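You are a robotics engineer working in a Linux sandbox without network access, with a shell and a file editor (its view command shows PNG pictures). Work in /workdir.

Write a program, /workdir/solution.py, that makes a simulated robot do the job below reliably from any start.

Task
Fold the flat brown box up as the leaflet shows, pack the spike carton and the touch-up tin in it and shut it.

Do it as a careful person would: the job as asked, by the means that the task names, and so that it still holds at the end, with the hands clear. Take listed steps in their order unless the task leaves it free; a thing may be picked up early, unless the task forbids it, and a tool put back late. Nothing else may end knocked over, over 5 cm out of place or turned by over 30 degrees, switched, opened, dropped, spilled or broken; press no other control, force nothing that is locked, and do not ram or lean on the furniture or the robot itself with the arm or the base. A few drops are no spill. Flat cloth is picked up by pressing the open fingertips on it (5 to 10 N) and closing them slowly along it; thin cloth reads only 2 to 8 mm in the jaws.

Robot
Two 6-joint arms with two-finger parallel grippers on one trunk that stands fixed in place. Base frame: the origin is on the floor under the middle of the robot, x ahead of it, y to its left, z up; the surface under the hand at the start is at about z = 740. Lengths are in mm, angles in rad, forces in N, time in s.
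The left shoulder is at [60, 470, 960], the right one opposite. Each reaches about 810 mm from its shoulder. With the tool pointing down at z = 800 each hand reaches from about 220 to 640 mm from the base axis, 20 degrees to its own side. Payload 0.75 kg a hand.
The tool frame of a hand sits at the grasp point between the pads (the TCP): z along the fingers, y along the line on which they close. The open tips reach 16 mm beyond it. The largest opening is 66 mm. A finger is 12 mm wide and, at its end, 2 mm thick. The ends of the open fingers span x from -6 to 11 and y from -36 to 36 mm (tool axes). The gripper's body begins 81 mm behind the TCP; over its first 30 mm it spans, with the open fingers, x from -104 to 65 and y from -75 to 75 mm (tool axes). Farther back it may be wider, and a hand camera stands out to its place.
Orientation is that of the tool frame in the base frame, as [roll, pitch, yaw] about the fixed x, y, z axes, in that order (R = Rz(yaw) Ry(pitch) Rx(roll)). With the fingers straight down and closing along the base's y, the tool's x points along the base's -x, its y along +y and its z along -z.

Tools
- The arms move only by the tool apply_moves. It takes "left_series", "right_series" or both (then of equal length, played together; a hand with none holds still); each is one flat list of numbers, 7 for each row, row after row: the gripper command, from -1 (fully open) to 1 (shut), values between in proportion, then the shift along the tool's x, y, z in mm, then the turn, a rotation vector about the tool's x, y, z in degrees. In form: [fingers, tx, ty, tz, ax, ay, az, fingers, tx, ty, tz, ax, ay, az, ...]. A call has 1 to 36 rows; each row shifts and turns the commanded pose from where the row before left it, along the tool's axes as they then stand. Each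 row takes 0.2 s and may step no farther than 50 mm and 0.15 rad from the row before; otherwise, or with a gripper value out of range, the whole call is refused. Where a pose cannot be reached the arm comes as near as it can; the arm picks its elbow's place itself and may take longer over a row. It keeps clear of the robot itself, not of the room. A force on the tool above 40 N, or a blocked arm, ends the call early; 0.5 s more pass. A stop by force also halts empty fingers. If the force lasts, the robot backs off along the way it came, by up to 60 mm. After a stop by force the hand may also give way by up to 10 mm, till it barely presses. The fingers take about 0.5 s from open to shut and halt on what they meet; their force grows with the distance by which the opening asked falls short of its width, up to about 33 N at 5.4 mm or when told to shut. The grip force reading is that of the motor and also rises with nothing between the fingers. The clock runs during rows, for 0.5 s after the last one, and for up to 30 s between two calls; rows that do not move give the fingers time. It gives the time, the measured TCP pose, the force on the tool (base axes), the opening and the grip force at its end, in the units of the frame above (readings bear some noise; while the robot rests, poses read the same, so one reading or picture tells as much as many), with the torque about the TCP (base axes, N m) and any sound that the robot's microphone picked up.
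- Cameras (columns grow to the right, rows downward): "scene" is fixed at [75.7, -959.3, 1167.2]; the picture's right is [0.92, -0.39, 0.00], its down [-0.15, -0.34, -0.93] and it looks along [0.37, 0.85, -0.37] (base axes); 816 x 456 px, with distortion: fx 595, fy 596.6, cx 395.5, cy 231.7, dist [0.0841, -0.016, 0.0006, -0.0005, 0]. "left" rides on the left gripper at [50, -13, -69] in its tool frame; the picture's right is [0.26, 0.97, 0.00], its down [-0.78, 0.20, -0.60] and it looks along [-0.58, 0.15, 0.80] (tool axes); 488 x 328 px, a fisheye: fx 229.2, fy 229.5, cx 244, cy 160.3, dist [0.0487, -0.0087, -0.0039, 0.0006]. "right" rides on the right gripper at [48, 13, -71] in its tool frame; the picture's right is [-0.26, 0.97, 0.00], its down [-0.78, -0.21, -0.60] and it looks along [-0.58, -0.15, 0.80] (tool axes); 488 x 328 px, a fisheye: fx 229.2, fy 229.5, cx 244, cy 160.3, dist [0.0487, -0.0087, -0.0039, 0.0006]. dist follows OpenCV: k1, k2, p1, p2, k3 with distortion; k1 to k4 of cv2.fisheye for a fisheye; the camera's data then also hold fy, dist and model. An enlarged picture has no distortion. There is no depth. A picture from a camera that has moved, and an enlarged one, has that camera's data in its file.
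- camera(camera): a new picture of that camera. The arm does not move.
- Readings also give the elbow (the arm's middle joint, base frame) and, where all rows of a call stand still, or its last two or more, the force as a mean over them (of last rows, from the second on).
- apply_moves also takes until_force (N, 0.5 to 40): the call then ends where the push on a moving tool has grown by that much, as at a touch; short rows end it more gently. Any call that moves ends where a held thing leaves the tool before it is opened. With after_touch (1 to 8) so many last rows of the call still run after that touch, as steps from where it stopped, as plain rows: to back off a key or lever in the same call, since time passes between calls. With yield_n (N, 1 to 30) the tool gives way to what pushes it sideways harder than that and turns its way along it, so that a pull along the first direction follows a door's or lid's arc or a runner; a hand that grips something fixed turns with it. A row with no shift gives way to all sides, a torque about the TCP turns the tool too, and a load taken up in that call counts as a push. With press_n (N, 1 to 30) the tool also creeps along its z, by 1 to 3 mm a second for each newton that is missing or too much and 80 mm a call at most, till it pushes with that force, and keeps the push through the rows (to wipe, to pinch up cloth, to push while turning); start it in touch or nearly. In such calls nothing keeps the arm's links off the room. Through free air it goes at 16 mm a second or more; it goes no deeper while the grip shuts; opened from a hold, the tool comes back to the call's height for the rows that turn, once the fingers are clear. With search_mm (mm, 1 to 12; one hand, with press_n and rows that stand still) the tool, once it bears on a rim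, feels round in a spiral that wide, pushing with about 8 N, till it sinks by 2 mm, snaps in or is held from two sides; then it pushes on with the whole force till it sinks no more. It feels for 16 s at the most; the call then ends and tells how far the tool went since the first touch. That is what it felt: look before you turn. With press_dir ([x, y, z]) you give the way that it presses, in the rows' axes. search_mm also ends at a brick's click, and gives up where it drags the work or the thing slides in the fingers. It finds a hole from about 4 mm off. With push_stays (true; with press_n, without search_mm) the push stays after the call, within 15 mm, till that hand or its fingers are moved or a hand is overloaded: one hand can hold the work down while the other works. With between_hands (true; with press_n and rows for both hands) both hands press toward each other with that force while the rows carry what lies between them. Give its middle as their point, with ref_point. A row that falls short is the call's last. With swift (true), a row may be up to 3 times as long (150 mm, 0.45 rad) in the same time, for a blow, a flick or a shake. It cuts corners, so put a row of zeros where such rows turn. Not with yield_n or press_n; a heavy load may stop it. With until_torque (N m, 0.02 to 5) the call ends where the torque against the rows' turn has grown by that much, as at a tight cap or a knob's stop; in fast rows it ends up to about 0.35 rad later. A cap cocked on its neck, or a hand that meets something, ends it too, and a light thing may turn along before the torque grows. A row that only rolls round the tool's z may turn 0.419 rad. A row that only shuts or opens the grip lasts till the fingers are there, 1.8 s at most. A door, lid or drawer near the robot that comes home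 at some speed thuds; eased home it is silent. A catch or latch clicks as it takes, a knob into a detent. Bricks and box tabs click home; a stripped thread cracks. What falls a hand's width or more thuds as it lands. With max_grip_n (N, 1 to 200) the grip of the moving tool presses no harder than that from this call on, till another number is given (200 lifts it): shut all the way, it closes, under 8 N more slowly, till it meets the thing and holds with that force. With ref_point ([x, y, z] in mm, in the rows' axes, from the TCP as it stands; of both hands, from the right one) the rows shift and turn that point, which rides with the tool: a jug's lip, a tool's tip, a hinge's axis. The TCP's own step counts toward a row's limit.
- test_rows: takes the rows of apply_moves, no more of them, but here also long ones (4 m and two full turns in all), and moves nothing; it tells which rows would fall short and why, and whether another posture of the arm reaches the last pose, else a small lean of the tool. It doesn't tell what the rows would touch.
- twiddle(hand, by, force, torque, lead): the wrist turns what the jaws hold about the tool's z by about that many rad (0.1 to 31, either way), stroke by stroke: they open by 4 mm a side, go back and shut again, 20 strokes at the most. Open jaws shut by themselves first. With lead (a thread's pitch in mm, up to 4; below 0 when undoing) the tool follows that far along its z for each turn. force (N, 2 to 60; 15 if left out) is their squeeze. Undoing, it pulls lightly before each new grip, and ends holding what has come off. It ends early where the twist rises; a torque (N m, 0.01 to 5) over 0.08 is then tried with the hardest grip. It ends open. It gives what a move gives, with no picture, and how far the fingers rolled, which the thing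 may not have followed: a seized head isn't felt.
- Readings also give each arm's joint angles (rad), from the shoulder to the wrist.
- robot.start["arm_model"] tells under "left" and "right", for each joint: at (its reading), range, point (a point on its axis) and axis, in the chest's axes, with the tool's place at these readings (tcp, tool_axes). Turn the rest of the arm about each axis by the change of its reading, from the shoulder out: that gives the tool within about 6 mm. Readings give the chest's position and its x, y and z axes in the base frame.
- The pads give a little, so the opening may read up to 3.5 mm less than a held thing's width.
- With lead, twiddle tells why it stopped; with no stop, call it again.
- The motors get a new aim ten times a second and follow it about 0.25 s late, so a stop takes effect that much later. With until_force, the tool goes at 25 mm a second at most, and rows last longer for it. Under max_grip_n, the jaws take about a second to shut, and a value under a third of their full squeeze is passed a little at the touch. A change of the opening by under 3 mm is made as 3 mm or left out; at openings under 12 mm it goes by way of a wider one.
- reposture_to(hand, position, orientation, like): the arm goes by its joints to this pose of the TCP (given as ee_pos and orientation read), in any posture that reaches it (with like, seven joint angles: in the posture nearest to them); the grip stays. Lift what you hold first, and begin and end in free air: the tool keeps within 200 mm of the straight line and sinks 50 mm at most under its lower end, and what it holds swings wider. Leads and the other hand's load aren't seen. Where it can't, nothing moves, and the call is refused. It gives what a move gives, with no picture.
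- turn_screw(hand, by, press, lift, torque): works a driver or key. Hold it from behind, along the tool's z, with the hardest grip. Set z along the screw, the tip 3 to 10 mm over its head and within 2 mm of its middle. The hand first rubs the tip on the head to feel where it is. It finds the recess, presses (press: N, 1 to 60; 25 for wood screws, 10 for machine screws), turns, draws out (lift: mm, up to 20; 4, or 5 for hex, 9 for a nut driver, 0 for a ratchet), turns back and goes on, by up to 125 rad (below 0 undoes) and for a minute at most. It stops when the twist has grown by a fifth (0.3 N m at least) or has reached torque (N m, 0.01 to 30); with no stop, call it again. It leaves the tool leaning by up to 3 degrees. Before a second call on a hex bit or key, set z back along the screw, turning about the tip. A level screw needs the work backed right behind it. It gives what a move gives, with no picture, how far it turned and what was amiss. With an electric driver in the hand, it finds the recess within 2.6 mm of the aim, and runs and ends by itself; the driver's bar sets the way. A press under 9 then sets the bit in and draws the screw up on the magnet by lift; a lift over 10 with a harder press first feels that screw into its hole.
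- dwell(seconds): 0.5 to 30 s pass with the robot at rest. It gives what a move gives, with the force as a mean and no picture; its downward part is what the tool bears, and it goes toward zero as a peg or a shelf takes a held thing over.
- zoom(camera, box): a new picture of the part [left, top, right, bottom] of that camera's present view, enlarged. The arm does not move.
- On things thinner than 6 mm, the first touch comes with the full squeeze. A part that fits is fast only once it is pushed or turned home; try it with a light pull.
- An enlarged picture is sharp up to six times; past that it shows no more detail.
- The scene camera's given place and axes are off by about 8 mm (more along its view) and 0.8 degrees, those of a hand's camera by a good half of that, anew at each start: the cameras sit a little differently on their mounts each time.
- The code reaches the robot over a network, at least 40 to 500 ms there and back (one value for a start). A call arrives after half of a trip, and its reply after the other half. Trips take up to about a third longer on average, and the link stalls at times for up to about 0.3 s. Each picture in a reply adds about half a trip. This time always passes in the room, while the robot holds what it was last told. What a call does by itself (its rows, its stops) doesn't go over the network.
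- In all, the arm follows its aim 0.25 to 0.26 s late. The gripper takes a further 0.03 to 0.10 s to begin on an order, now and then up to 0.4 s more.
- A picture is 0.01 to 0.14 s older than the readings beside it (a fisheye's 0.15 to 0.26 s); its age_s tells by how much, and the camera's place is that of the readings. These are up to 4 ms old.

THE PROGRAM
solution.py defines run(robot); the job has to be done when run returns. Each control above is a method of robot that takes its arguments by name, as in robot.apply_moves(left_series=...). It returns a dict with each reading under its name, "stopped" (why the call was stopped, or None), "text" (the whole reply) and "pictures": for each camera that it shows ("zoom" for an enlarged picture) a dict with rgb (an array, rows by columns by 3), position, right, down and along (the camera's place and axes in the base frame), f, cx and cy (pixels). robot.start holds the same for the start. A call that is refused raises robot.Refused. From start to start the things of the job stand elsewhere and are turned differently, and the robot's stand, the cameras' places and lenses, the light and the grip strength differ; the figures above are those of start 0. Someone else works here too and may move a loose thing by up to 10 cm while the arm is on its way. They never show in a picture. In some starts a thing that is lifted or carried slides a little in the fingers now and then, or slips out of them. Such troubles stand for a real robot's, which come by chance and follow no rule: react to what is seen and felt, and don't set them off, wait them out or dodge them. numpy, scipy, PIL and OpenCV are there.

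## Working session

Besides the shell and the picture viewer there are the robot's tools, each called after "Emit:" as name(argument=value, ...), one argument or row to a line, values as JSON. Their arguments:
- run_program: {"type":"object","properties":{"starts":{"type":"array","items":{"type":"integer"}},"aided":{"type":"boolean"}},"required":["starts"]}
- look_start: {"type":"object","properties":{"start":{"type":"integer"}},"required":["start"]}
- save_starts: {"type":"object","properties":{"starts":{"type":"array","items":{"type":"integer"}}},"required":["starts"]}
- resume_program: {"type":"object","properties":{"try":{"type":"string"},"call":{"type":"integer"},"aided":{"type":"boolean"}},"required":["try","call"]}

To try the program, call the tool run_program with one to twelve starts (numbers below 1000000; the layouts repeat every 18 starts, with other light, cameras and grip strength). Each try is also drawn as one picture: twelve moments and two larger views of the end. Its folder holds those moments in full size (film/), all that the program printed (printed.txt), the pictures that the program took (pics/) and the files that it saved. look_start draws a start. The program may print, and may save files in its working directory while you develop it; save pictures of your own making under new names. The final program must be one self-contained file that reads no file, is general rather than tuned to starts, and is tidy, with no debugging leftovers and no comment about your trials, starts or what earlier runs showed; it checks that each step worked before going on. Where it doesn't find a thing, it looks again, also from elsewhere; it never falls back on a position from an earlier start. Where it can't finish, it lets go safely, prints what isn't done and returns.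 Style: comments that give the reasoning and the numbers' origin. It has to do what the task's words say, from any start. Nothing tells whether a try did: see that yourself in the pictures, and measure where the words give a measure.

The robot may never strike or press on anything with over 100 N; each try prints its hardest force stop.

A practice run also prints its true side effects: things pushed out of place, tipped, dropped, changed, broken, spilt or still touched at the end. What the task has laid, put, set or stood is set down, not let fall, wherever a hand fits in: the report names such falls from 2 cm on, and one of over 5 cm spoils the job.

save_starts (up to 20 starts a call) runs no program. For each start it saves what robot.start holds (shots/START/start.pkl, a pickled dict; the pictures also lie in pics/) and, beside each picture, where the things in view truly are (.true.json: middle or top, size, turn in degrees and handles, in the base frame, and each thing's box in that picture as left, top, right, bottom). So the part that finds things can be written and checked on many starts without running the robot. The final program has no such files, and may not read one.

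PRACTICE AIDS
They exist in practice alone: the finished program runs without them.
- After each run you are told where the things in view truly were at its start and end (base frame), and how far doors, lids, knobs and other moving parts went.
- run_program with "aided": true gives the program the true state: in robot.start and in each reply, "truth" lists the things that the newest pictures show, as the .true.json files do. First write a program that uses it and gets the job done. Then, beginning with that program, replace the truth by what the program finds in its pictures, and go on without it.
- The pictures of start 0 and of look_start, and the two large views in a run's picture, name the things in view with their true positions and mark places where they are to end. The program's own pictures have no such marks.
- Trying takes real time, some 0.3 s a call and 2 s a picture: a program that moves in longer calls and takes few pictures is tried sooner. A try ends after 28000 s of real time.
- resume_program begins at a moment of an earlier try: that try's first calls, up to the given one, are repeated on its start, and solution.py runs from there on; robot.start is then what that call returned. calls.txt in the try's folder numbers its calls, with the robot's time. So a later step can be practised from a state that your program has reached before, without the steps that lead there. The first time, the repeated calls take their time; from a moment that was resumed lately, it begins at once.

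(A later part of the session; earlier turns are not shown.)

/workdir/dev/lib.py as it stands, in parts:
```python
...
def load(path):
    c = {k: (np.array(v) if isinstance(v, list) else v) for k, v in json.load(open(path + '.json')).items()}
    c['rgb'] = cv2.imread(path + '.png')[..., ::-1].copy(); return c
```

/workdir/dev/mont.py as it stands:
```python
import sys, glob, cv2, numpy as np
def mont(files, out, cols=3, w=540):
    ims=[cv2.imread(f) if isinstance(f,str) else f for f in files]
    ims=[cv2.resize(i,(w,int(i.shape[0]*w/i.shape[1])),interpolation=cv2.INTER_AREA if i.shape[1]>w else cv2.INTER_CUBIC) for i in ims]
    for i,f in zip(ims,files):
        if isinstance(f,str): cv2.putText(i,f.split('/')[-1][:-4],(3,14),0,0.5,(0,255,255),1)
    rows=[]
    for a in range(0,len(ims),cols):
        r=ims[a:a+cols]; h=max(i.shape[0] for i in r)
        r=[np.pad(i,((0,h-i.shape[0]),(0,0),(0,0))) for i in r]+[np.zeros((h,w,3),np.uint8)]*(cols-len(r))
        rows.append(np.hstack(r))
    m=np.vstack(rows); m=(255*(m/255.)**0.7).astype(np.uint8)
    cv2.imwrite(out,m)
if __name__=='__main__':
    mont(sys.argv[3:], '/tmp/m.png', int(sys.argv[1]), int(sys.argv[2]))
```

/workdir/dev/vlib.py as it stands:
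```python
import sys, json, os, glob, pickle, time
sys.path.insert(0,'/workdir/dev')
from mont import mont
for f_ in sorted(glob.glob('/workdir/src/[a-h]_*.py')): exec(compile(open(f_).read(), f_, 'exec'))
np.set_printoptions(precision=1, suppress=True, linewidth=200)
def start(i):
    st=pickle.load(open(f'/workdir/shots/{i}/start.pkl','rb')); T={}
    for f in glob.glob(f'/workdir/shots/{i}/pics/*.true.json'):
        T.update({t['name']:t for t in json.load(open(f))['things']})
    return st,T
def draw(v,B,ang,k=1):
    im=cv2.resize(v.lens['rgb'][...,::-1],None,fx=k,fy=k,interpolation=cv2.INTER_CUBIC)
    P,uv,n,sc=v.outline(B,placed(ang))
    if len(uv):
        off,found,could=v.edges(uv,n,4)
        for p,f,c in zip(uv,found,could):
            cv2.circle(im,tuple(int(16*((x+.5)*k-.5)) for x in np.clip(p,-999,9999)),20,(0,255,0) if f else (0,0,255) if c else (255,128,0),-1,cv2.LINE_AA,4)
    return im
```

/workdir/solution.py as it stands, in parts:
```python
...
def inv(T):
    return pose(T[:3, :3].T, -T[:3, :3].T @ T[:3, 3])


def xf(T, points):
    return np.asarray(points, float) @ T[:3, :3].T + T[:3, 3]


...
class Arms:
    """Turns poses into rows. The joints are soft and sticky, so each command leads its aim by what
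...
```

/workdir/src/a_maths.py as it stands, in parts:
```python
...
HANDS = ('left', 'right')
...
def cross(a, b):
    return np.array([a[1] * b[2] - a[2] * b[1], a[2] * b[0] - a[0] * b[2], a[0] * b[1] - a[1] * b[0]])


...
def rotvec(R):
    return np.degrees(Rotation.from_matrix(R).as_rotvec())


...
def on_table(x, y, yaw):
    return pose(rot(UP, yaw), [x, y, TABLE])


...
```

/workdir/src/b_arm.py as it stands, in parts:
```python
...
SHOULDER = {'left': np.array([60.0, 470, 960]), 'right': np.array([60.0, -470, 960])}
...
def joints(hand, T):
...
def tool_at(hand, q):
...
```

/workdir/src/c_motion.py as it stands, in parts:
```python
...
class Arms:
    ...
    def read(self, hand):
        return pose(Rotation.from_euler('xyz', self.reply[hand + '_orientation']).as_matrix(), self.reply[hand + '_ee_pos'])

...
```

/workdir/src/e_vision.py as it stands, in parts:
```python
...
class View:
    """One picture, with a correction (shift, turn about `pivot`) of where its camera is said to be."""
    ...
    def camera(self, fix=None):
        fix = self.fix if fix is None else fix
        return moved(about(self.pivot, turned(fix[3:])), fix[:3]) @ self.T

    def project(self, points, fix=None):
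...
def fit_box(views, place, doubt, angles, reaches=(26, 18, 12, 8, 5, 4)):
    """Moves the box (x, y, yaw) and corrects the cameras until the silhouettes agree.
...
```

Emit:
run_program(
  starts=[4,9,14],
  aided=true,
)

```text
start 4: the program crashed; ended at 7 s after 3 calls; force stops 0; side effects: none; picture: runs/068_start4/film.png
truly, at the start (base frame, mm): flat brown box middle [428.0, -48.0, 741.0], turned 39.0 degrees; spike carton middle [625.0, 221.0, 750.0], turned 93.0 degrees; flat brown box inside top [427.0, -47.0, 743.0], turned 39.0 degrees; touch-up tin middle [354.0, 295.0, 750.0], turned -46.0 degrees; flat brown box right lid wing middle [374.0, 183.0, 741.0], turned to 0.0 degrees (shut 90.0, open 0.0); flat brown box right back ear middle [449.0, 106.0, 741.0], turned to 0.0 degrees (shut 90.0, open 0.0); flat brown box left back ear middle [273.0, -35.0, 741.0], turned to 0.0 degrees (shut 90.0, open 0.0); flat brown box lid middle [296.0, 116.0, 741.0], turned to 0.0 degrees (shut 90.0, open 0.0); flat brown box left side middle [340.0, -119.0, 741.0], turned to -0.0 degrees (shut 90.0, open 0.0); flat brown box lid flap middle [234.0, 193.0, 741.0], turned to 0.0 degrees (shut 90.0, open 0.0); flat brown box back wall middle [360.0, 36.0, 741.0], turned to -0.0 degrees (shut 90.0, open 0.0); flat brown box left lid wing middle [214.0, 55.0, 741.0], turned to 0.0 degrees (shut 90.0, open 0.0); flat brown box left front ear middle [407.0, -203.0, 741.0], turned to -0.0 degrees (shut 90.0, open 0.0); flat brown box right side middle [516.0, 22.0, 741.0], turned to -0.0 degrees (shut 90.0, open 0.0); flat brown box front wall middle [496.0, -133.0, 741.0], turned to -0.0 degrees (shut 90.0, open 0.0); flat brown box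 wall top middle [515.0, -156.0, 741.0], turned to -0.0 degrees (shut 90.0, open 0.0)
truly, at the end (base frame, mm): flat brown box middle [428.0, -48.0, 741.0], turned 39.0 degrees; spike carton middle [625.0, 221.0, 750.0], turned 93.0 degrees; flat brown box inside top [427.0, -47.0, 743.0], turned 39.0 degrees; touch-up tin middle [354.0, 295.0, 750.0], turned -46.0 degrees; flat brown box back wall middle [360.0, 36.0, 741.0], turned to -0.0 degrees (shut 90.0, open 0.0); flat brown box left side middle [340.0, -119.0, 741.0], turned to -0.0 degrees (shut 90.0, open 0.0); flat brown box right side middle [516.0, 22.0, 741.0], turned to -0.0 degrees (shut 90.0, open 0.0); flat brown box left back ear middle [273.0, -35.0, 741.0], turned to 0.0 degrees (shut 90.0, open 0.0); flat brown box right back ear middle [449.0, 106.0, 741.0], turned to 0.0 degrees (shut 90.0, open 0.0); flat brown box front wall middle [496.0, -133.0, 741.0], turned to -0.0 degrees (shut 90.0, open 0.0); flat brown box lid middle [296.0, 116.0, 741.0], turned to 0.0 degrees (shut 90.0, open 0.0); flat brown box wall top middle [515.0, -156.0, 741.0], turned to -0.0 degrees (shut 90.0, open 0.0); blue spike middle [501.0, -405.0, 785.0], turned -90.0 degrees; flat brown box left front ear middle [407.0, -203.0, 741.0], turned to -0.0 degrees (shut 90.0, open 0.0); flat brown box right front ear middle [584.0, -62.0, 741.0], turned to -0.0 degrees (shut 90.0, open 0.0); flat brown box left lid wing middle [214.0, 55.0, 741.0], turned to 0.0 degrees (shut 90.0, open 0.0)
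truly, parts that move: flat brown box right lid wing turns from 90 (shut) to 0 (open) degrees: 0 at the start, 0 to 0 on the way, 0 at the end; flat brown box right back ear turns from 90 (shut) to 0 (open) degrees: 0 at the start, 0 to 0 on the way, 0 at the end; flat brown box left back ear turns from 90 (shut) to 0 (open) degrees: 0 at the start, 0 to 0 on the way, 0 at the end; flat brown box lid turns from 90 (shut) to 0 (open) degrees: 0 at the start, 0 to 0 on the way, 0 at the end; flat brown box left side turns from 90 (shut) to 0 (open) degrees: -0 at the start, -0 to -0 on the way, -0 at the end; flat brown box lid flap turns from 90 (shut) to 0 (open) degrees: 0 at the start, 0 to 0 on the way, 0 at the end; flat brown box back wall turns from 90 (shut) to 0 (open) degrees: -0 at the start, -0 to -0 on the way, -0 at the end; flat brown box left lid wing turns from 90 (shut) to 0 (open) degrees: 0 at the start, 0 to 0 on the way, 0 at the end
Traceback (most recent call last):
  File "solution.py", line 330, in run
    out.append((h, A.read(h), r['pictures'][h], r[h + '_joint angles'], [t for t in r['truth'] if t['name'] == 'flat brown box']))
                                                ~^^^^^^^^^^^^^^^^^^^^^
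KeyError: 'left_joint angles'

start 9: the program crashed; ended at 8 s after 3 calls; force stops 0; side effects: none; picture: runs/068_start9/film.png
truly, at the start (base frame, mm): flat brown box middle [413.0, -128.0, 742.0], turned -146.0 degrees; spike carton middle [411.0, 212.0, 750.0], turned -16.0 degrees; flat brown box inside top [413.0, -130.0, 743.0], turned -146.0 degrees; touch-up tin middle [294.0, 108.0, 750.0], turned 169.0 degrees; flat brown box right side middle [318.0, -191.0, 742.0], turned to -0.0 degrees (shut 90.0, open 0.0); flat brown box right front ear middle [259.0, -101.0, 742.0], turned to -0.0 degrees (shut 90.0, open 0.0); flat brown box front wall middle [353.0, -38.0, 742.0], turned to 0.0 degrees (shut 90.0, open 0.0); flat brown box wall top middle [336.0, -13.0, 742.0], turned to -0.0 degrees (shut 90.0, open 0.0); flat brown box right back ear middle [378.0, -280.0, 742.0], turned to -0.0 degrees (shut 90.0, open 0.0); flat brown box inner wall middle [320.0, 12.0, 742.0], turned to 0.0 degrees (shut 90.0, open 0.0); flat brown box back wall middle [472.0, -218.0, 742.0], turned to -0.1 degrees (shut 90.0, open 0.0); flat brown box left side middle [507.0, -65.0, 742.0], turned to -0.0 degrees (shut 90.0, open 0.0); flat brown box left front ear middle [447.0, 24.0, 742.0], turned to -0.0 degrees (shut 90.0, open 0.0); flat brown box left back ear middle [566.0, -155.0, 742.0], turned to -0.0 degrees (shut 90.0, open 0.0); flat brown box right lid wing middle [446.0, -364.0, 741.0], turned to -0.0 degrees (shut 90.0, open 0.0); flat brown box lid middle [529.0, -304.0, 741.0], turned to 0.1 degrees (shut 90.0, open 0.0)
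truly, at the end (base frame, mm): flat brown box middle [413.0, -128.0, 742.0], turned -146.0 degrees; spike carton middle [411.0, 212.0, 750.0], turned -16.0 degrees; flat brown box inside top [413.0, -130.0, 743.0], turned -146.0 degrees; touch-up tin middle [294.0, 108.0, 750.0], turned 169.0 degrees; flat brown box front wall middle [353.0, -38.0, 742.0], turned to 0.0 degrees (shut 90.0, open 0.0); flat brown box wall top middle [336.0, -13.0, 742.0], turned to -0.0 degrees (shut 90.0, open 0.0); flat brown box inner wall middle [320.0, 12.0, 742.0], turned to 0.0 degrees (shut 90.0, open 0.0); flat brown box left front ear middle [447.0, 24.0, 742.0], turned to -0.0 degrees (shut 90.0, open 0.0); flat brown box left side middle [507.0, -65.0, 742.0], turned to -0.0 degrees (shut 90.0, open 0.0); flat brown box right front ear middle [259.0, -101.0, 742.0], turned to -0.0 degrees (shut 90.0, open 0.0); flat brown box right side middle [318.0, -191.0, 742.0], turned to -0.0 degrees (shut 90.0, open 0.0); flat brown box back wall middle [472.0, -218.0, 742.0], turned to -0.1 degrees (shut 90.0, open 0.0); flat brown box right back ear middle [378.0, -280.0, 742.0], turned to -0.0 degrees (shut 90.0, open 0.0); flat brown box left back ear middle [566.0, -155.0, 742.0], turned to -0.0 degrees (shut 90.0, open 0.0); flat brown box right lid wing middle [446.0, -364.0, 741.0], turned to -0.0 degrees (shut 90.0, open 0.0); flat brown box lid middle [529.0, -304.0, 741.0], turned to 0.1 degrees (shut 90.0, open 0.0)
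truly, parts that move: flat brown box right side turns from 90 (shut) to 0 (open) degrees: -0 at the start, -0 to -0 on the way, -0 at the end; flat brown box right front ear turns from 90 (shut) to 0 (open) degrees: -0 at the start, -0 to -0 on the way, -0 at the end; flat brown box front wall turns from 90 (shut) to 0 (open) degrees: 0 at the start, 0 to 0 on the way, 0 at the end; flat brown box wall top turns from 90 (shut) to 0 (open) degrees: -0 at the start, -0 to -0 on the way, -0 at the end; flat brown box right back ear turns from 90 (shut) to 0 (open) degrees: -0 at the start, -0 to -0 on the way, -0 at the end; flat brown box inner wall turns from 90 (shut) to 0 (open) degrees: 0 at the start, 0 to 0 on the way, 0 at the end; flat brown box back wall turns from 90 (shut) to 0 (open) degrees: -0.1 at the start, -0.1 to -0.1 on the way, -0.1 at the end; flat brown box left side turns from 90 (shut) to 0 (open) degrees: -0 at the start, -0 to -0 on the way, -0 at the end
Traceback (most recent call last):
  File "solution.py", line 330, in run
    out.append((h, A.read(h), r['pictures'][h], r[h + '_joint angles'], [t for t in r['truth'] if t['name'] == 'flat brown box']))
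                                                ~^^^^^^^^^^^^^^^^^^^^^
KeyError: 'left_joint angles'

start 14: the program crashed; ended at 7 s after 3 calls; force stops 0; side effects: none; picture: runs/068_start14/film.png
truly, at the start (base frame, mm): flat brown box middle [418.0, -67.0, 742.0], turned 175.0 degrees; spike carton middle [605.0, 207.0, 750.0], turned 147.0 degrees; flat brown box inside top [418.0, -69.0, 743.0], turned 175.0 degrees; touch-up tin middle [421.0, 228.0, 750.0], turned -140.0 degrees; flat brown box right side middle [306.0, -57.0, 742.0], turned to -0.0 degrees (shut 90.0, open 0.0); flat brown box right back ear middle [296.0, -164.0, 742.0], turned to -0.0 degrees (shut 90.0, open 0.0); flat brown box back wall middle [409.0, -175.0, 742.0], turned to -0.1 degrees (shut 90.0, open 0.0); flat brown box inner wall middle [433.0, 100.0, 742.0], turned to 0.0 degrees (shut 90.0, open 0.0); flat brown box right front ear middle [315.0, 50.0, 742.0], turned to -0.0 degrees (shut 90.0, open 0.0); flat brown box wall top middle [431.0, 70.0, 742.0], turned to -0.0 degrees (shut 90.0, open 0.0); flat brown box front wall middle [428.0, 41.0, 742.0], turned to 0.0 degrees (shut 90.0, open 0.0); flat brown box right lid wing middle [298.0, -272.0, 741.0], turned to -0.0 degrees (shut 90.0, open 0.0); flat brown box lid middle [400.0, -278.0, 741.0], turned to 0.1 degrees (shut 90.0, open 0.0); flat brown box left side middle [531.0, -77.0, 742.0], turned to -0.0 degrees (shut 90.0, open 0.0); flat brown box left back ear middle [522.0, -184.0, 742.0], turned to -0.0 degrees (shut 90.0, open 0.0); flat brown box left front ear middle [541.0, 30.0, 742.0], turned to -0.0 degrees (shut 90.0, open 0.0)
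truly, at the end (base frame, mm): flat brown box middle [418.0, -67.0, 742.0], turned 175.0 degrees; spike carton middle [605.0, 207.0, 750.0], turned 147.0 degrees; flat brown box inside top [418.0, -69.0, 743.0], turned 175.0 degrees; touch-up tin middle [421.0, 228.0, 750.0], turned -140.0 degrees; flat brown box left side middle [531.0, -77.0, 742.0], turned to -0.0 degrees (shut 90.0, open 0.0); flat brown box left back ear middle [522.0, -184.0, 742.0], turned to -0.0 degrees (shut 90.0, open 0.0); flat brown box back wall middle [409.0, -175.0, 742.0], turned to -0.1 degrees (shut 90.0, open 0.0); flat brown box left front ear middle [541.0, 30.0, 742.0], turned to -0.0 degrees (shut 90.0, open 0.0); flat brown box front wall middle [428.0, 41.0, 742.0], turned to 0.0 degrees (shut 90.0, open 0.0); flat brown box wall top middle [431.0, 70.0, 742.0], turned to -0.0 degrees (shut 90.0, open 0.0); flat brown box right side middle [306.0, -57.0, 742.0], turned to -0.0 degrees (shut 90.0, open 0.0); flat brown box inner wall middle [433.0, 100.0, 742.0], turned to 0.0 degrees (shut 90.0, open 0.0); flat brown box right back ear middle [296.0, -164.0, 742.0], turned to -0.0 degrees (shut 90.0, open 0.0); flat brown box lid flap middle [391.0, -376.0, 741.0], turned to -0.0 degrees (shut 90.0, open 0.0); flat brown box lid middle [400.0, -278.0, 741.0], turned to 0.1 degrees (shut 90.0, open 0.0); flat brown box left lid wing middle [502.0, -290.0, 741.0], turned to -0.0 degrees (shut 90.0, open 0.0)
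truly, parts that move: flat brown box right side turns from 90 (shut) to 0 (open) degrees: -0 at the start, -0 to -0 on the way, -0 at the end; flat brown box right back ear turns from 90 (shut) to 0 (open) degrees: -0 at the start, -0 to -0 on the way, -0 at the end; flat brown box back wall turns from 90 (shut) to 0 (open) degrees: -0.1 at the start, -0.1 to -0.1 on the way, -0.1 at the end; flat brown box inner wall turns from 90 (shut) to 0 (open) degrees: 0 at the start, 0 to 0 on the way, 0 at the end; flat brown box right front ear turns from 90 (shut) to 0 (open) degrees: -0 at the start, -0 to -0 on the way, -0 at the end; flat brown box wall top turns from 90 (shut) to 0 (open) degrees: -0 at the start, -0 to -0 on the way, -0 at the end; flat brown box front wall turns from 90 (shut) to 0 (open) degrees: 0 at the start, 0 to 0 on the way, 0 at the end; flat brown box right lid wing turns from 90 (shut) to 0 (open) degrees: -0 at the start, -0 to -0 on the way, -0 at the end
Traceback (most recent call last):
  File "solution.py", line 330, in run
    out.append((h, A.read(h), r['pictures'][h], r[h + '_joint angles'], [t for t in r['truth'] if t['name'] == 'flat brown box']))
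                                                ~^^^^^^^^^^^^^^^^^^^^^
KeyError: 'left_joint angles'
```

```bash
ls /workdir/runs | tail -3
```

```text
068_start14
068_start4
068_start9
```

```bash
cd /workdir/src; sed -i "s/r\[h + '_joint angles'\]/A.reply.get(h + '_joint angles')/" ../dev/x1.py; cat a_*.py b_*.py c_*.py ../dev/x1.py > ../solution.py
```

```text
(no output)
```

Emit:
run_program(
  starts=[4,9],
  aided=true,
)

```text
start 4: the program ran to its end; ended at 101 s after 59 calls; force stops 0; side effects: none; picture: runs/069_start4/film.png
truly, at the start (base frame, mm): flat brown box middle [428.0, -48.0, 741.0], turned 39.0 degrees; spike carton middle [625.0, 221.0, 750.0], turned 93.0 degrees; flat brown box inside top [427.0, -47.0, 743.0], turned 39.0 degrees; touch-up tin middle [354.0, 295.0, 750.0], turned -46.0 degrees; flat brown box right lid wing middle [374.0, 183.0, 741.0], turned to 0.0 degrees (shut 90.0, open 0.0); flat brown box right back ear middle [449.0, 106.0, 741.0], turned to 0.0 degrees (shut 90.0, open 0.0); flat brown box left back ear middle [273.0, -35.0, 741.0], turned to 0.0 degrees (shut 90.0, open 0.0); flat brown box lid middle [296.0, 116.0, 741.0], turned to 0.0 degrees (shut 90.0, open 0.0); flat brown box left side middle [340.0, -119.0, 741.0], turned to -0.0 degrees (shut 90.0, open 0.0); flat brown box lid flap middle [234.0, 193.0, 741.0], turned to 0.0 degrees (shut 90.0, open 0.0); flat brown box back wall middle [360.0, 36.0, 741.0], turned to -0.0 degrees (shut 90.0, open 0.0); flat brown box left lid wing middle [214.0, 55.0, 741.0], turned to 0.0 degrees (shut 90.0, open 0.0); flat brown box left front ear middle [407.0, -203.0, 741.0], turned to -0.0 degrees (shut 90.0, open 0.0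); flat brown box right side middle [516.0, 22.0, 741.0], turned to -0.0 degrees (shut 90.0, open 0.0); flat brown box front wall middle [496.0, -133.0, 741.0], turned to -0.0 degrees (shut 90.0, open 0.0); flat brown box wall top middle [515.0, -156.0, 741.0], turned to -0.0 degrees (shut 90.0, open 0.0)
truly, at the end (base frame, mm): flat brown box middle [428.0, -48.0, 741.0], turned 39.0 degrees; spike carton middle [625.0, 221.0, 750.0], turned 93.0 degrees; flat brown box inside top [427.0, -47.0, 743.0], turned 39.0 degrees; touch-up tin middle [354.0, 295.0, 750.0], turned -46.0 degrees; blue spike middle [501.0, -405.0, 785.0], turned -90.0 degrees; flat brown box left front ear middle [407.0, -203.0, 741.0], turned to -0.0 degrees (shut 90.0, open 0.0); blue spike middle [551.0, -405.0, 785.0], turned -90.0 degrees; flat brown box right lid wing middle [374.0, 183.0, 741.0], turned to 0.0 degrees (shut 90.0, open 0.0); flat brown box lid flap middle [234.0, 193.0, 741.0], turned to 0.0 degrees (shut 90.0, open 0.0); blue spike middle [603.0, -405.0, 785.0], turned -90.0 degrees; drilled block middle [578.0, -405.0, 760.0], turned -90.0 degrees; flat brown box left side middle [340.0, -119.0, 741.0], turned to -0.0 degrees (shut 90.0, open 0.0); flat brown box inner wall middle [533.0, -179.0, 741.0], turned to -0.0 degrees (shut 90.0, open 0.0); flat brown box wall top middle [515.0, -156.0, 741.0], turned to -0.0 degrees (shut 90.0, open 0.0); flat brown box lid middle [296.0, 116.0, 741.0], turned to 0.0 degrees (shut 90.0, open 0.0); flat brown box front wall middle [496.0, -133.0, 741.0], turned to -0.0 degrees (shut 90.0, open 0.0)
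truly, parts that move: flat brown box right lid wing turns from 90 (shut) to 0 (open) degrees: 0 at the start, 0 to 0 on the way, 0 at the end; flat brown box right back ear turns from 90 (shut) to 0 (open) degrees: 0 at the start, 0 to 0 on the way, 0 at the end; flat brown box left back ear turns from 90 (shut) to 0 (open) degrees: 0 at the start, 0 to 0 on the way, 0 at the end; flat brown box lid turns from 90 (shut) to 0 (open) degrees: 0 at the start, 0 to 0 on the way, 0 at the end; flat brown box left side turns from 90 (shut) to 0 (open) degrees: -0 at the start, -0 to -0 on the way, -0 at the end; flat brown box lid flap turns from 90 (shut) to 0 (open) degrees: 0 at the start, 0 to 0 on the way, 0 at the end; flat brown box back wall turns from 90 (shut) to 0 (open) degrees: -0 at the start, -0 to -0 on the way, -0 at the end; flat brown box left lid wing turns from 90 (shut) to 0 (open) degrees: 0 at the start, 0 to 0 on the way, 0 at the end

start 9: the program ran to its end; ended at 115 s after 59 calls; force stops 0; side effects: none; picture: runs/069_start9/film.png
truly, at the start (base frame, mm): flat brown box middle [413.0, -128.0, 742.0], turned -146.0 degrees; spike carton middle [411.0, 212.0, 750.0], turned -16.0 degrees; flat brown box inside top [413.0, -130.0, 743.0], turned -146.0 degrees; touch-up tin middle [294.0, 108.0, 750.0], turned 169.0 degrees; flat brown box right side middle [318.0, -191.0, 742.0], turned to -0.0 degrees (shut 90.0, open 0.0); flat brown box right front ear middle [259.0, -101.0, 742.0], turned to -0.0 degrees (shut 90.0, open 0.0); flat brown box front wall middle [353.0, -38.0, 742.0], turned to 0.0 degrees (shut 90.0, open 0.0); flat brown box wall top middle [336.0, -13.0, 742.0], turned to -0.0 degrees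 (shut 90.0, open 0.0); flat brown box right back ear middle [378.0, -280.0, 742.0], turned to -0.0 degrees (shut 90.0, open 0.0); flat brown box inner wall middle [320.0, 12.0, 742.0], turned to 0.0 degrees (shut 90.0, open 0.0); flat brown box back wall middle [472.0, -218.0, 742.0], turned to -0.1 degrees (shut 90.0, open 0.0); flat brown box left side middle [507.0, -65.0, 742.0], turned to -0.0 degrees (shut 90.0, open 0.0); flat brown box left front ear middle [447.0, 24.0, 742.0], turned to -0.0 degrees (shut 90.0, open 0.0); flat brown box left back ear middle [566.0, -155.0, 742.0], turned to -0.0 degrees (shut 90.0, open 0.0); flat brown box right lid wing middle [446.0, -364.0, 741.0], turned to -0.0 degrees (shut 90.0, open 0.0); flat brown box lid middle [529.0, -304.0, 741.0], turned to 0.1 degrees (shut 90.0, open 0.0)
truly, at the end (base frame, mm): flat brown box middle [413.0, -128.0, 742.0], turned -146.0 degrees; spike carton middle [411.0, 212.0, 750.0], turned -16.0 degrees; flat brown box inside top [413.0, -130.0, 743.0], turned -146.0 degrees; touch-up tin middle [294.0, 108.0, 750.0], turned 169.0 degrees; flat brown box right back ear middle [378.0, -280.0, 742.0], turned to -0.0 degrees (shut 90.0, open 0.0); flat brown box right lid wing middle [446.0, -364.0, 741.0], turned to -0.0 degrees (shut 90.0, open 0.0); flat brown box right side middle [318.0, -191.0, 742.0], turned to -0.0 degrees (shut 90.0, open 0.0); flat brown box back wall middle [472.0, -218.0, 742.0], turned to -0.1 degrees (shut 90.0, open 0.0); flat brown box lid middle [529.0, -304.0, 741.0], turned to 0.1 degrees (shut 90.0, open 0.0); blue spike middle [501.0, -505.0, 785.0], turned -90.0 degrees; blue spike middle [551.0, -505.0, 785.0], turned -90.0 degrees; flat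 brown box lid flap middle [584.0, -386.0, 741.0], turned to -0.0 degrees (shut 90.0, open 0.0); blue spike middle [603.0, -505.0, 785.0], turned -90.0 degrees; flat brown box right front ear middle [259.0, -101.0, 742.0], turned to -0.0 degrees (shut 90.0, open 0.0); drilled block middle [578.0, -505.0, 760.0], turned -90.0 degrees; flat brown box left lid wing middle [617.0, -250.0, 741.0], turned to -0.0 degrees (shut 90.0, open 0.0)
truly, parts that move: flat brown box right side turns from 90 (shut) to 0 (open) degrees: -0 at the start, -0 to -0 on the way, -0 at the end; flat brown box right front ear turns from 90 (shut) to 0 (open) degrees: -0 at the start, -0 to -0 on the way, -0 at the end; flat brown box front wall turns from 90 (shut) to 0 (open) degrees: 0 at the start, 0 to 0 on the way, 0 at the end; flat brown box wall top turns from 90 (shut) to 0 (open) degrees: -0 at the start, -0 to -0 on the way, -0 at the end; flat brown box right back ear turns from 90 (shut) to 0 (open) degrees: -0 at the start, -0 to -0 on the way, -0 at the end; flat brown box inner wall turns from 90 (shut) to 0 (open) degrees: 0 at the start, 0 to 0 on the way, 0 at the end; flat brown box back wall turns from 90 (shut) to 0 (open) degrees: -0.1 at the start, -0.1 to -0.1 on the way, -0.1 at the end; flat brown box left side turns from 90 (shut) to 0 (open) degrees: -0 at the start, -0 to -0 on the way, -0 at the end
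```

```bash
cd /workdir; cat > /tmp/v4.py <<'E'
exec(open('/workdir/dev/vlib.py').read())
ims=[]
for d in sorted(glob.glob('/workdir/runs/069*')):
    b,out=pickle.load(open(d+'/data.pkl','rb')); true=np.array([*b['centre'][:2],b['yaw']]); print(d)
    st,_=start(int(d.split('start')[1])); bench={h:View(h,st['pictures'][h],st[h+'_ee_pos'],np.zeros(6),[4]*6).bench for h in HANDS}
    for h,T,pic,q,_ in out:
        v=View(h,pic,T[:3,3],np.zeros(6),[6]*3+[3]*3,bench[h])
        p,ql=fit_box([v],true,[.01,.01,.01],{},(36,26,18,12,8,5,4))
        print(h[0],'q',np.round(joints(h,T)).astype(int),'%.2f/%3d'%ql[0],'base',v.fix,'tool',T[:3,:3].T@v.fix[:3],T[:3,:3].T@v.fix[3:])
        ims.append(draw(v,on_table(*true),{}))
mont(ims[:28:2]+ims[28:30],'/tmp/m.png',4,400)
E
python3 /tmp/v4.py
```

```text
/workdir/runs/069_start4
l q [ -62   34   51   22   59 -145] 1.02/112 base [13.8  3.  -6.9  2.3 -1.2  0. ] tool [-6.3 -8.4 11.7] [ 0.5 -2.3  1. ]
l q [ -59   48   68   27   65 -143] 1.02/ 64 base [ 6.7  1.6  3.   1.7 -2.7 -1.4] tool [-3.8 -6.5  0.3] [ 2.5 -1.9  1.7]
l q [ -54   62   93   13   64 -128] 1.01/ 67 base [ 6.6  4.1 -2.8  2.6 -2.2 -1.3] tool [-5.5 -4.4  4.3] [ 1.3 -3.2  1.2]
l q [ -55   47   69   13   64 -124] 1.02/ 96 base [ 5.5  2.4 -1.3  1.7 -2.4 -1.7] tool [-4.3 -3.5  2.5] [ 1.7 -2.2  1.9]
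l q [-51  50  83   0  57 -30] 1.04/118 base [ 4.8 -4.1 -8.7  2.5 -0.4 -0.8] tool [-6.  -2.1  8.6] [-2.5  0.5  0.8]
l q [-32  63 120 -81  25 -26] 1.03/ 99 base [ 2.6 -9.2 -7.4  0.5  0.2 -2.6] tool [ 2.3 -1.9 11.7] [-1.6  0.5  2. ]
l q [-43  29  45 -10  98   6] 1.02/108 base [-2.4 -3.4 -7.4  3.  -0.3 -0.7] tool [-3.8 -2.5  7.1] [-2.2  2.  -0.6]
l q [-29  65 108 -49  53  90] 1.01/158 base [-9.7 -8.5 -5.3  1.5  0.9 -2.2] tool [-2.8 -7.9 11.1] [1.8 2.  0.9]
l q [-60  36  45   1  82  93] 1.05/107 base [-0.1  3.5 -9.5  2.6 -0.4 -0.2] tool [ 1.3 -3.1  9.6] [2.1 1.5 0.2]
l q [-35  63  95 -27  46 100] 1.03/178 base [-7.7 -5.3 -9.3  2.3  0.5 -1.7] tool [-4.5 -6.6 10.5] [2.1 1.5 1.4]
l q [-48  27  35   1  83 107] 1.02/187 base [-2.4  3.6 -9.3  2.7 -0.2 -0.4] tool [-0.7 -4.1  9.4] [2.4 1.3 0.4]
l q [-51  50  79   1  50 108] 1.05/155 base [ -1.7   1.8 -10.4   2.7  -0.3  -1.1] tool [-1.8 -4.2  9.7] [2.3 1.  1.5]
l q [-64  33  59  42  49 135] 1.05/ 79 base [ 9.8  6.4 -6.   1.7 -1.4 -0. ] tool [-1.8 -8.2 10.1] [1.9 0.1 1.2]
l q [-39  60  85 -13  64 139] 1.08/118 base [-3.   4.9 -8.1  2.6  0.3 -1.2] tool [-1.3 -6.5  7.5] [ 2.7 -0.1  0.8]
r q [ 56  56  88  34  26 -67] 1.03/119 base [  4.9 -12.9   5.4   1.5   0.5  -0.2] tool [  7.9  -5.1 -11.5] [-0.1 -1.5  0.6]
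r q [ 34  45  61   6  84 -66] 1.04/183 base [ 3.  -4.5  6.6  3.8  2.8  1.3] tool [ 4.8 -0.7 -7. ] [-2.2 -3.8 -2.2]
r q [ 48  54  84  39  35 -64] 1.03/120 base [ 6.9 -9.7  6.2  2.   0.7  0.3] tool [  3.2  -7.8 -10.4] [-0.9 -2.   0.3]
r q [ 55  47  68  14  47 -40] 1.04/113 base [  4.3 -12.5   6.    1.5   1.6   0.8] tool [  8.8  -5.2 -10.3] [-1.8 -1.4  0. ]
r q [ 46  34  57 -13  68 -26] 0.99/103 base [-2.8 -6.   6.2  1.1  2.9  0.2] tool [ 7.2  0.3 -5.5] [-3.1 -0.5 -0.5]
r q [32 42 63 39 79 13] 1.04/179 base [ 0.3 -7.1 11.5  4.6 -0.4  1.1] tool [  5.2  -0.1 -12.5] [-3.7  0.1 -2.9]
r q [ 44  67 101 -10  32  29] 1.02/135 base [ 0.6 -7.5  0.3  0.1  1.6 -0.2] tool [ 2.  -7.1 -1.7] [-0.5  1.4  0.6]
r q [42 42 52  1 80 37] 1.01/127 base [-0.6 -1.9  5.9  1.4  2.9  1.7] tool [ 0.8 -1.9 -5.9] [-1.6  2.7 -1.7]
r q [59 46 63  1 73 42] 1.02/164 base [-2.  -9.3  5.1  1.3  2.6  1.8] tool [ 4.6 -8.3 -5.1] [-2.   2.2 -1.8]
r q [ 39  50  72 -11  62  52] 1.01/ 77 base [-2.6 -1.6  1.6  0.6  2.9  0.8] tool [ 1.9 -2.1 -1.9] [-0.3  2.9 -0.9]
r q [ 51  42  81 -42  65  54] 1.03/ 58 base [-5.  -8.3 -0.3 -1.6  3.  -0.7] tool [ 7.8 -5.3  1.9] [ 0.3  3.2 -1.5]
r q [25 37 65 29 61 65] 1.00/ 85 base [ 2.  -0.2 10.7  3.   0.9  1.4] tool [ 3.   3.3 -9.9] [-0.5  3.1 -1.2]
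r q [ 45  44  74  -5  49 111] 1.00/ 92 base [-0.3 -1.9  4.5  0.7  2.8  1. ] tool [-1.5 -0.2 -4.6] [ 2.2  2.  -0.6]
r q [ 63  32  48  10  51 118] 1.14/ 78 base [ 3.2 -6.1 10.1  0.4  2.3  1.5] tool [ -3.3   2.6 -11.6] [ 2.1  1.8 -0.4]
/workdir/runs/069_start9
l q [ -59   23   36    3   66 -136] 1.01/101 base [ 0.8 -2.5 -1.7 -0.2 -0.1 -4. ] tool [ 2.1 -1.   2.2] [-0.3  0.8  3.9]
l q [ -64   20   33  -14   57 -131] 1.07/ 75 base [ 0.7 -5.2  1.1 -0.6 -1.9 -3.8] tool [ 4.7 -2.3  1.2] [0.3 0.5 4.2]
l q [ -50   37   70  -47   52 -130] 1.02/ 58 base [ 4.1 -1.3 -1.7 -3.3 -1.5 -2.6] tool [ 1.9 -4.1  0.9] [-1.2  2.   3.8]
l q [ -55   20   32    9   41 -125] 0.97/ 79 base [-1.5 -1.2  2.7  1.9 -1.1 -2.9] tool [ 2.3 -0.7 -2.3] [-0.5 -0.1  3.6]
l q [ -56   22   32  -11   85 -120] 1.00/ 61 base [ 1.4 -3.9 -3.8 -1.3  1.5 -4. ] tool [ 2.5 -3.6  3.5] [-1.3  1.1  4.1]
l q [-58  29  45   0  75 -89] 1.00/ 57 base [-1.5 -5.5  0.5 -0.7  0.5 -3.3] tool [ 4.1 -3.9 -0.5] [0.4 0.8 3.3]
l q [-59  26  35   0  82 -85] 1.00/ 61 base [-0.9 -4.4 -0.8 -0.7  0.5 -3.4] tool [ 2.7 -3.6  0.8] [0.4 0.7 3.5]
l q [-58  40  55   8  67 -52] 0.98/128 base [-7.3 -4.2 -1.2  1.2 -1.6 -4.5] tool [ 6.7 -5.3  0.1] [-0.5 -1.2  4.7]
l q [-59  21  31   0  80 -44] 0.98/119 base [-2.4 -2.3 -0.4 -0.4  0.3 -4. ] tool [ 1.7 -2.9  0.4] [0.5 0.1 4. ]
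l q [-65  31  37   1  72 -38] 0.97/160 base [-1.  -3.5  0.9  0.1 -0.4 -3.6] tool [-0.8 -3.7 -0.3] [0.3 0.1 3.6]
l q [-60  49  80  40  32 -14] 1.03/137 base [-2.3  3.6 -2.9  1.8 -1.5 -3.1] tool [ 4.8 -2.1  0.1] [-0.4 -0.4  3.8]
l q [-55  25  34   0  81 -12] 1.01/162 base [-4.2 -0.4 -1.  -0.4 -0.3 -4.1] tool [ 2.7 -3.2  1. ] [ 0.1 -0.5  4.1]
l q [-52  31  50 -40  71  -3] 1.00/225 base [-1.7 -1.1  0.2 -2.6 -2.4 -3.2] tool [ 0.8 -1.6  1. ] [ 0.3 -0.8  4.7]
l q [-65  33  39  12  83  86] 1.02/150 base [ 1.1  1.2 -2.7 -0.6  0.7 -4.4] tool [ 0.9 -0.7  2.9] [-1.1 -1.   4.3]
r q [  42   49   81   27   66 -109] 1.02/ 82 base [-2.5 -0.1  0.  -4.2 -1.9  1.7] tool [-1.7  1.7  0.8] [-2.5  4.3 -0.6]
r q [  34   61  104   16   41 -107] 0.98/112 base [ 0.  -1.5  2.7 -2.5 -0.8  2. ] tool [ 0.7  0.6 -3. ] [-1.3  2.1 -2.1]
r q [ 43  30  49  26  66 -78] 1.01/ 81 base [-5.2  1.7 -1.4 -3.8 -2.5  0.6] tool [-2.5  4.1  3. ] [ 0.7  4.5 -0.7]
r q [ 61  43  70 -13  66 -56] 1.01/ 81 base [ 0.1  5.9  4.  -1.8 -3.7  0.9] tool [-4.  -3.5 -4.7] [ 2.3  3.4 -0.7]
r q [ 40  23  39   7  98 -50] 1.02/ 92 base [ 3.7  2.7  0.  -3.7 -3.   1. ] tool [-2.6 -3.3 -1.9] [3.  3.7 1. ]
r q [ 50  61  94  -3  32 -40] 1.02/ 98 base [-2.6  7.4  2.3 -1.5 -1.9  1.9] tool [-8.   1.9 -0.6] [ 1.1  0.8 -2.7]
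r q [ 44  41  74  25  69 -38] 1.00/ 71 base [-0.2 -0.1 -2.6 -3.4 -2.5  1.4] tool [ 0.3 -0.9  2.5] [ 3.5  2.7 -0.4]
r q [ 42  67 109  17  25 -26] 1.01/115 base [-1.7  7.5  1.1 -1.8 -1.7  2.1] tool [-5.   5.8  1.3] [ 1.3  0.5 -2.9]
r q [ 57  33  45  -1  66 -24] 0.95/ 78 base [-1.4  0.6  5.5 -1.1 -2.8  0.9] tool [-1.4  1.  -5.4] [ 2.7  0.5 -1.4]
r q [ 61  49  74 -10  58 -19] 1.00/111 base [-0.3  5.7 -0.1 -0.9 -4.   1.2] tool [-5.6  0.9  0.4] [ 4.   0.3 -1.5]
r q [47 34 52  0 72 22] 1.04/ 76 base [ 1.9 -0.   3.1 -2.1 -4.2  0.5] tool [-1.7 -0.8 -3.2] [ 3.7 -2.9 -0.5]
r q [49 52 80 14 62 48] 0.98/161 base [ 3.8  0.3 -0.4 -3.1 -2.7  1.3] tool [-3.8  0.6 -0.2] [ 3.  -2.8 -1.2]
r q [ 56  57  97 -33  50  51] 1.01/127 base [-0.3 10.1  9.1 -0.9 -3.4  2.7] tool [ -6.9   6.1 -10. ] [ 1.5 -3.5 -2.2]
r q [ 40  60  88   8  52 113] 1.00/132 base [-0.8 -2.5  0.9 -3.  -2.6  1.1] tool [-2.1 -1.3 -1.4] [-1.6 -3.3 -1.8]
```

```bash
cd /workdir; cat > /tmp/v5.py <<'E'
exec(open('/workdir/dev/vlib.py').read())
def J(h,T):
    q=joints(h,T); A=tool_at(h,q); out=[]
    for e in np.eye(6):
        U=tool_at(h,q+0.01*e); out.append(np.r_[U[:3,3]-A[:3,3],rotvec(U[:3,:3]@A[:3,:3].T)]/0.01)
    return np.array(out).T
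D={}
for d in sorted(glob.glob('/workdir/runs/069*')):
    b,out=pickle.load(open(d+'/data.pkl','rb')); true=np.array([*b['centre'][:2],b['yaw']])
    st,_=start(int(d.split('start')[1])); bench={h:View(h,st['pictures'][h],st[h+'_ee_pos'],np.zeros(6),[4]*6).bench for h in HANDS}
    for h,T,pic,q,_ in out:
        v=View(h,pic,T[:3,3],np.zeros(6),[12]*3+[4]*3,bench[h])
        p,ql=fit_box([v],true,[.01,.01,.01],{},(36,26,18,12,8,5,4,4))
        D.setdefault((d[-2:],h),[]).append((T,v.fix,ql[0][1]))
pickle.dump(D,open('/tmp/D.pkl','wb'))
Z=np.zeros((3,3))
for (d,h),L in D.items():
    for name in ('q+mount','q+mount+base','+sag'):
        A=[];y=[]
        for T,fix,n in L:
            R=T[:3,:3]; j=J(h,T); M=[j,np.block([[R,Z],[Z,R]])]; sg=[2]*6+[3]*3+[.4]*3
            if name!='q+mount':
                r=T[:3,3]-SHOULDER[h]; M.append(np.block([[np.eye(3),np.radians(np.array([np.cross(e,r) for e in np.eye(3)]).T)],[Z,np.eye(3)]])); sg+=[8]*3+[1]*3
            if name=='+sag':
                M.append(j*j[2]/5); sg+=[1]*6
            w=np.array([1,1,1,3,3,3.])*min(1,n/120); A.append(np.hstack(M)*w[:,None]); y.append(fix*w)
        A=np.vstack(A); y=np.concatenate(y); sg=np.array(sg,float)
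        x=np.linalg.solve(A.T@A+np.diag(1/sg**2),A.T@y); r=(y-A@x).reshape(-1,6)/[1,1,1,3,3,3]
        print(d,h,name,'rms',np.round(r.std(0),2).tolist(),'q',x[:6],'mount',x[6:12],x[12:18],x[18:])
E
python3 /tmp/v5.py
```

```text
t4 left q+mount rms [1.86, 1.39, 1.04, 0.33, 0.31, 0.28] q [-0.4 -1.  -1.4  2.2  1.7 -0.5] mount [-4.1 -4.6  6.6  0.1 -0.1 -0. ] [] []
t4 left q+mount+base rms [1.21, 1.12, 1.05, 0.3, 0.3, 0.23] q [-0.2 -0.1  0.1  2.   1.3 -0.2] mount [-4.  -4.7  7.   0.1 -0.  -0. ] [ 2.9 -5.4  1.6  0.3  0.  -0. ] []
t4 left +sag rms [1.21, 1.13, 1.0, 0.3, 0.29, 0.23] q [-0.2  0.6  0.5  2.   1.3 -0.3] mount [-4.1 -4.8  6.8  0.1 -0.1 -0. ] [ 3.9 -5.6  0.4  0.2 -0.  -0.1] [ 0.  -0.3  0.2 -0.3  0.2  0. ]
t4 right q+mount rms [1.84, 2.6, 1.34, 0.35, 0.37, 0.23] q [-1.7 -0.3 -0.4  3.5  1.1 -4. ] mount [ 4.2 -0.3 -6.2  0.1 -0.5 -0.2] [] []
t4 right q+mount+base rms [1.57, 1.5, 0.9, 0.38, 0.35, 0.22] q [-0.4  0.6  0.8  3.2  1.  -2.9] mount [ 4.1 -0.1 -5.2  0.4 -0.4 -0.1] [11.  -4.  -4.9  0.8 -0.  -0.1] []
t4 right +sag rms [1.43, 1.3, 0.78, 0.42, 0.36, 0.22] q [-0.3  0.3  1.2  3.4  1.1 -2.8] mount [ 4.  -0.1 -5.5  0.4 -0.5 -0.1] [12.7 -4.5 -5.8  0.8 -0.2 -0.1] [-0.   0.1  0.2 -0.7  0.8  0. ]
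t9 left q+mount rms [1.51, 1.33, 1.12, 0.39, 0.51, 0.28] q [ 0.1 -0.2  0.1 -0.5 -0.7  4.2] mount [ 3.4 -2.1 -1.5 -0.5 -0.3  0.2] [] []
t9 left q+mount+base rms [1.28, 1.26, 1.12, 0.3, 0.49, 0.27] q [ 0.8  0.4  0.1 -0.4 -0.2  5. ] mount [ 3.3 -1.8 -2.5 -0.5 -0.3  0.2] [-7.9 -5.5 -5.9  0.   0.2  0.2] []
t9 left +sag rms [1.27, 1.26, 1.09, 0.3, 0.47, 0.27] q [ 0.8  1.1  0.7 -0.4 -0.2  5. ] mount [ 3.3 -1.8 -3.2 -0.5 -0.3  0.2] [-7.7 -5.9 -7.3  0.1  0.2  0.2] [ 0.  -0.3  0.5  0.3  0.1  0. ]
t9 right q+mount rms [1.4, 1.8, 1.88, 0.31, 0.37, 0.23] q [ 1.7 -0.5 -0.4 -4.5 -0.2  2.5] mount [-1.9  0.5 -4.2  0.  -0.2  0.1] [] []
t9 right q+mount+base rms [1.31, 1.77, 1.68, 0.32, 0.39, 0.24] q [ 1.2 -0.1 -0.7 -3.9  0.2  2.1] mount [-2.2  0.5 -4.9 -0.1 -0.2  0.1] [-1.5  0.6 -2.8 -0.6 -0.3  0.3] []
t9 right +sag rms [1.23, 1.77, 1.54, 0.31, 0.37, 0.22] q [ 1.1 -2.  -2.1 -4.  -0.1  2.1] mount [-2.2  0.4 -4.1 -0.2 -0.2  0.1] [-3.  -0.1  1.5 -0.5 -0.4  0.3] [ 0.   0.7 -1.3 -0.   0.8  0. ]
```

View /tmp/m.png

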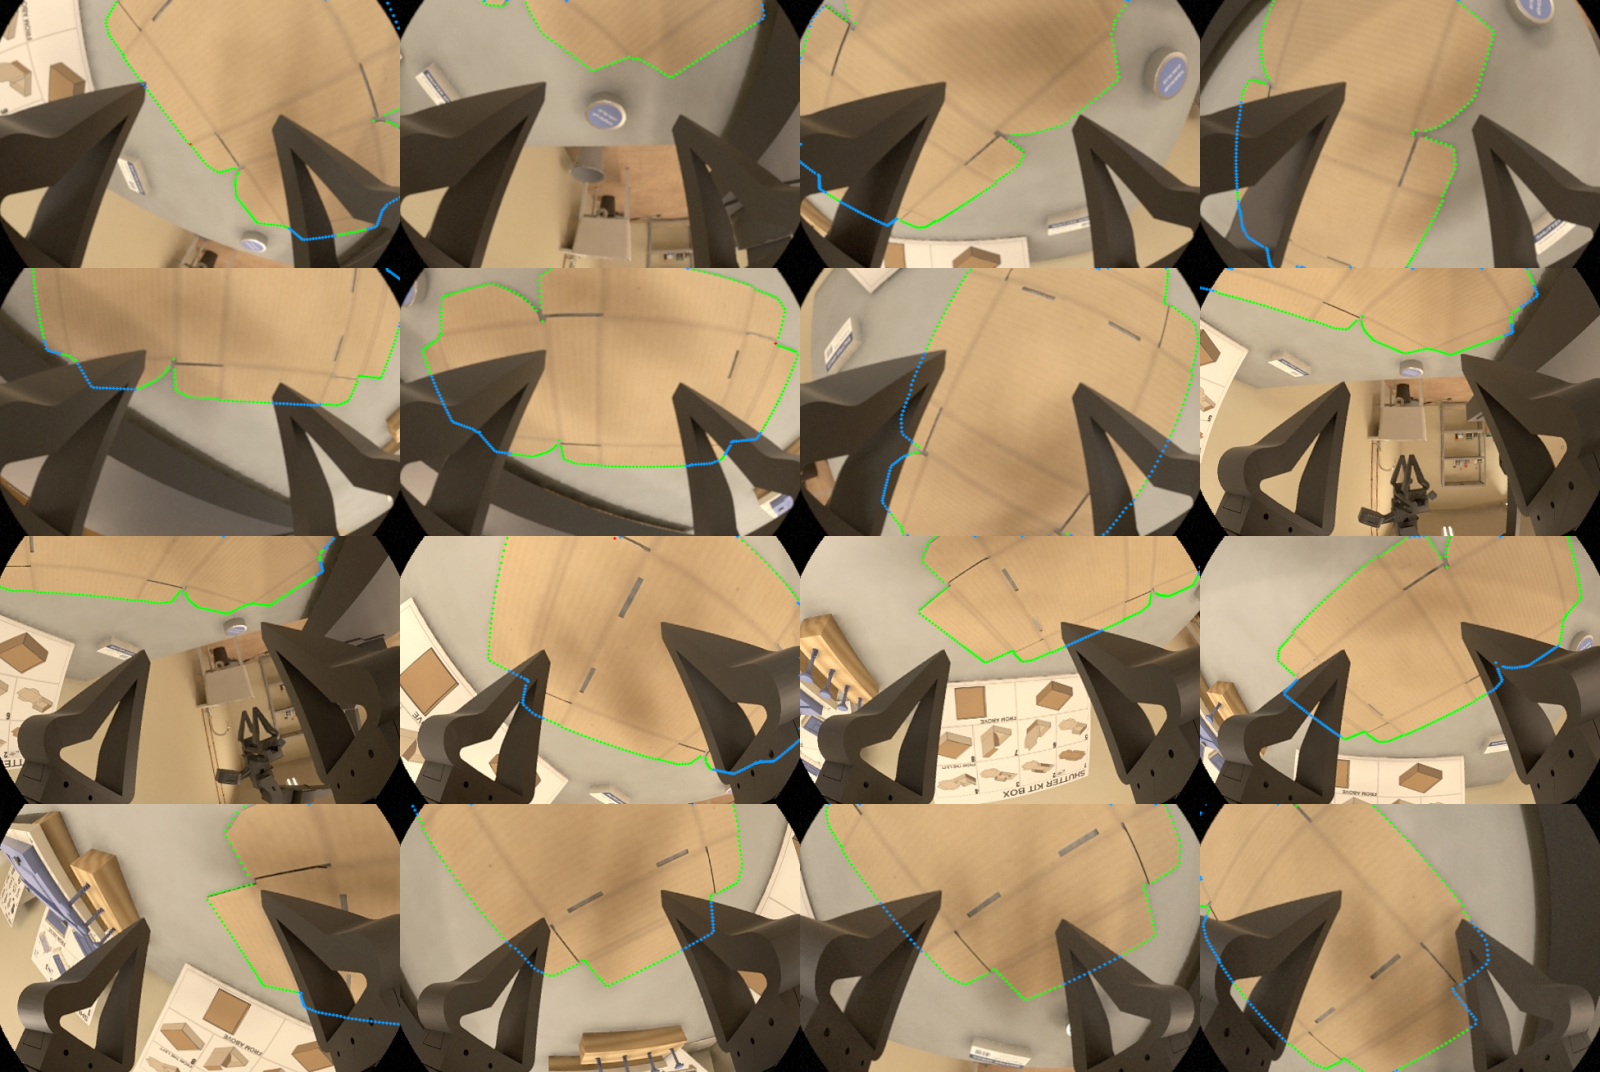

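```bash
cd /workdir
cat > /tmp/v6.py <<'E'
exec(open('/workdir/dev/vlib.py').read())
ims=[]
for d in sorted(glob.glob('/workdir/runs/069*')):
    b,out=pickle.load(open(d+'/data.pkl','rb'))
    for h in HANDS:
        L=[o for o in out if o[0]==h]; m=np.max([o[2]['rgb'] for o in L[::4]],0).astype(np.uint8)
        T=L[0][1]; v=View(h,L[0][2],T[:3,3],np.zeros(6),[1]*6,(0,0))
        print(h,xf(inv(T),v.T[:3,3]),[ (L[0][2][k]) for k in ('f','cx','cy')])
        k=3; im=cv2.resize(m[70:200,120:380,::-1],None,fx=k,fy=k,interpolation=cv2.INTER_CUBIC)
        for p in v.project(xf(T,[[x,y,16] for x in (-4,8) for y in (-33,33)])):
            cv2.circle(im,(int((p[0]-120+.5)*k),int((p[1]-70+.5)*k)),3,(0,0,255),-1)
        ims.append(im)
mont(ims,'/tmp/m.png',2,780)
E
python3 /tmp/v6.py
```

```text
left [ 47.6 -12.6 -71.3] [229.2, 244.0, 160.3]
right [ 47.9  13.3 -70.8] [229.2, 244.0, 160.3]
left [ 48.  -13.  -71.1] [229.2, 244.0, 160.3]
right [ 48.1  12.4 -70.4] [229.2, 244.0, 160.3]
```

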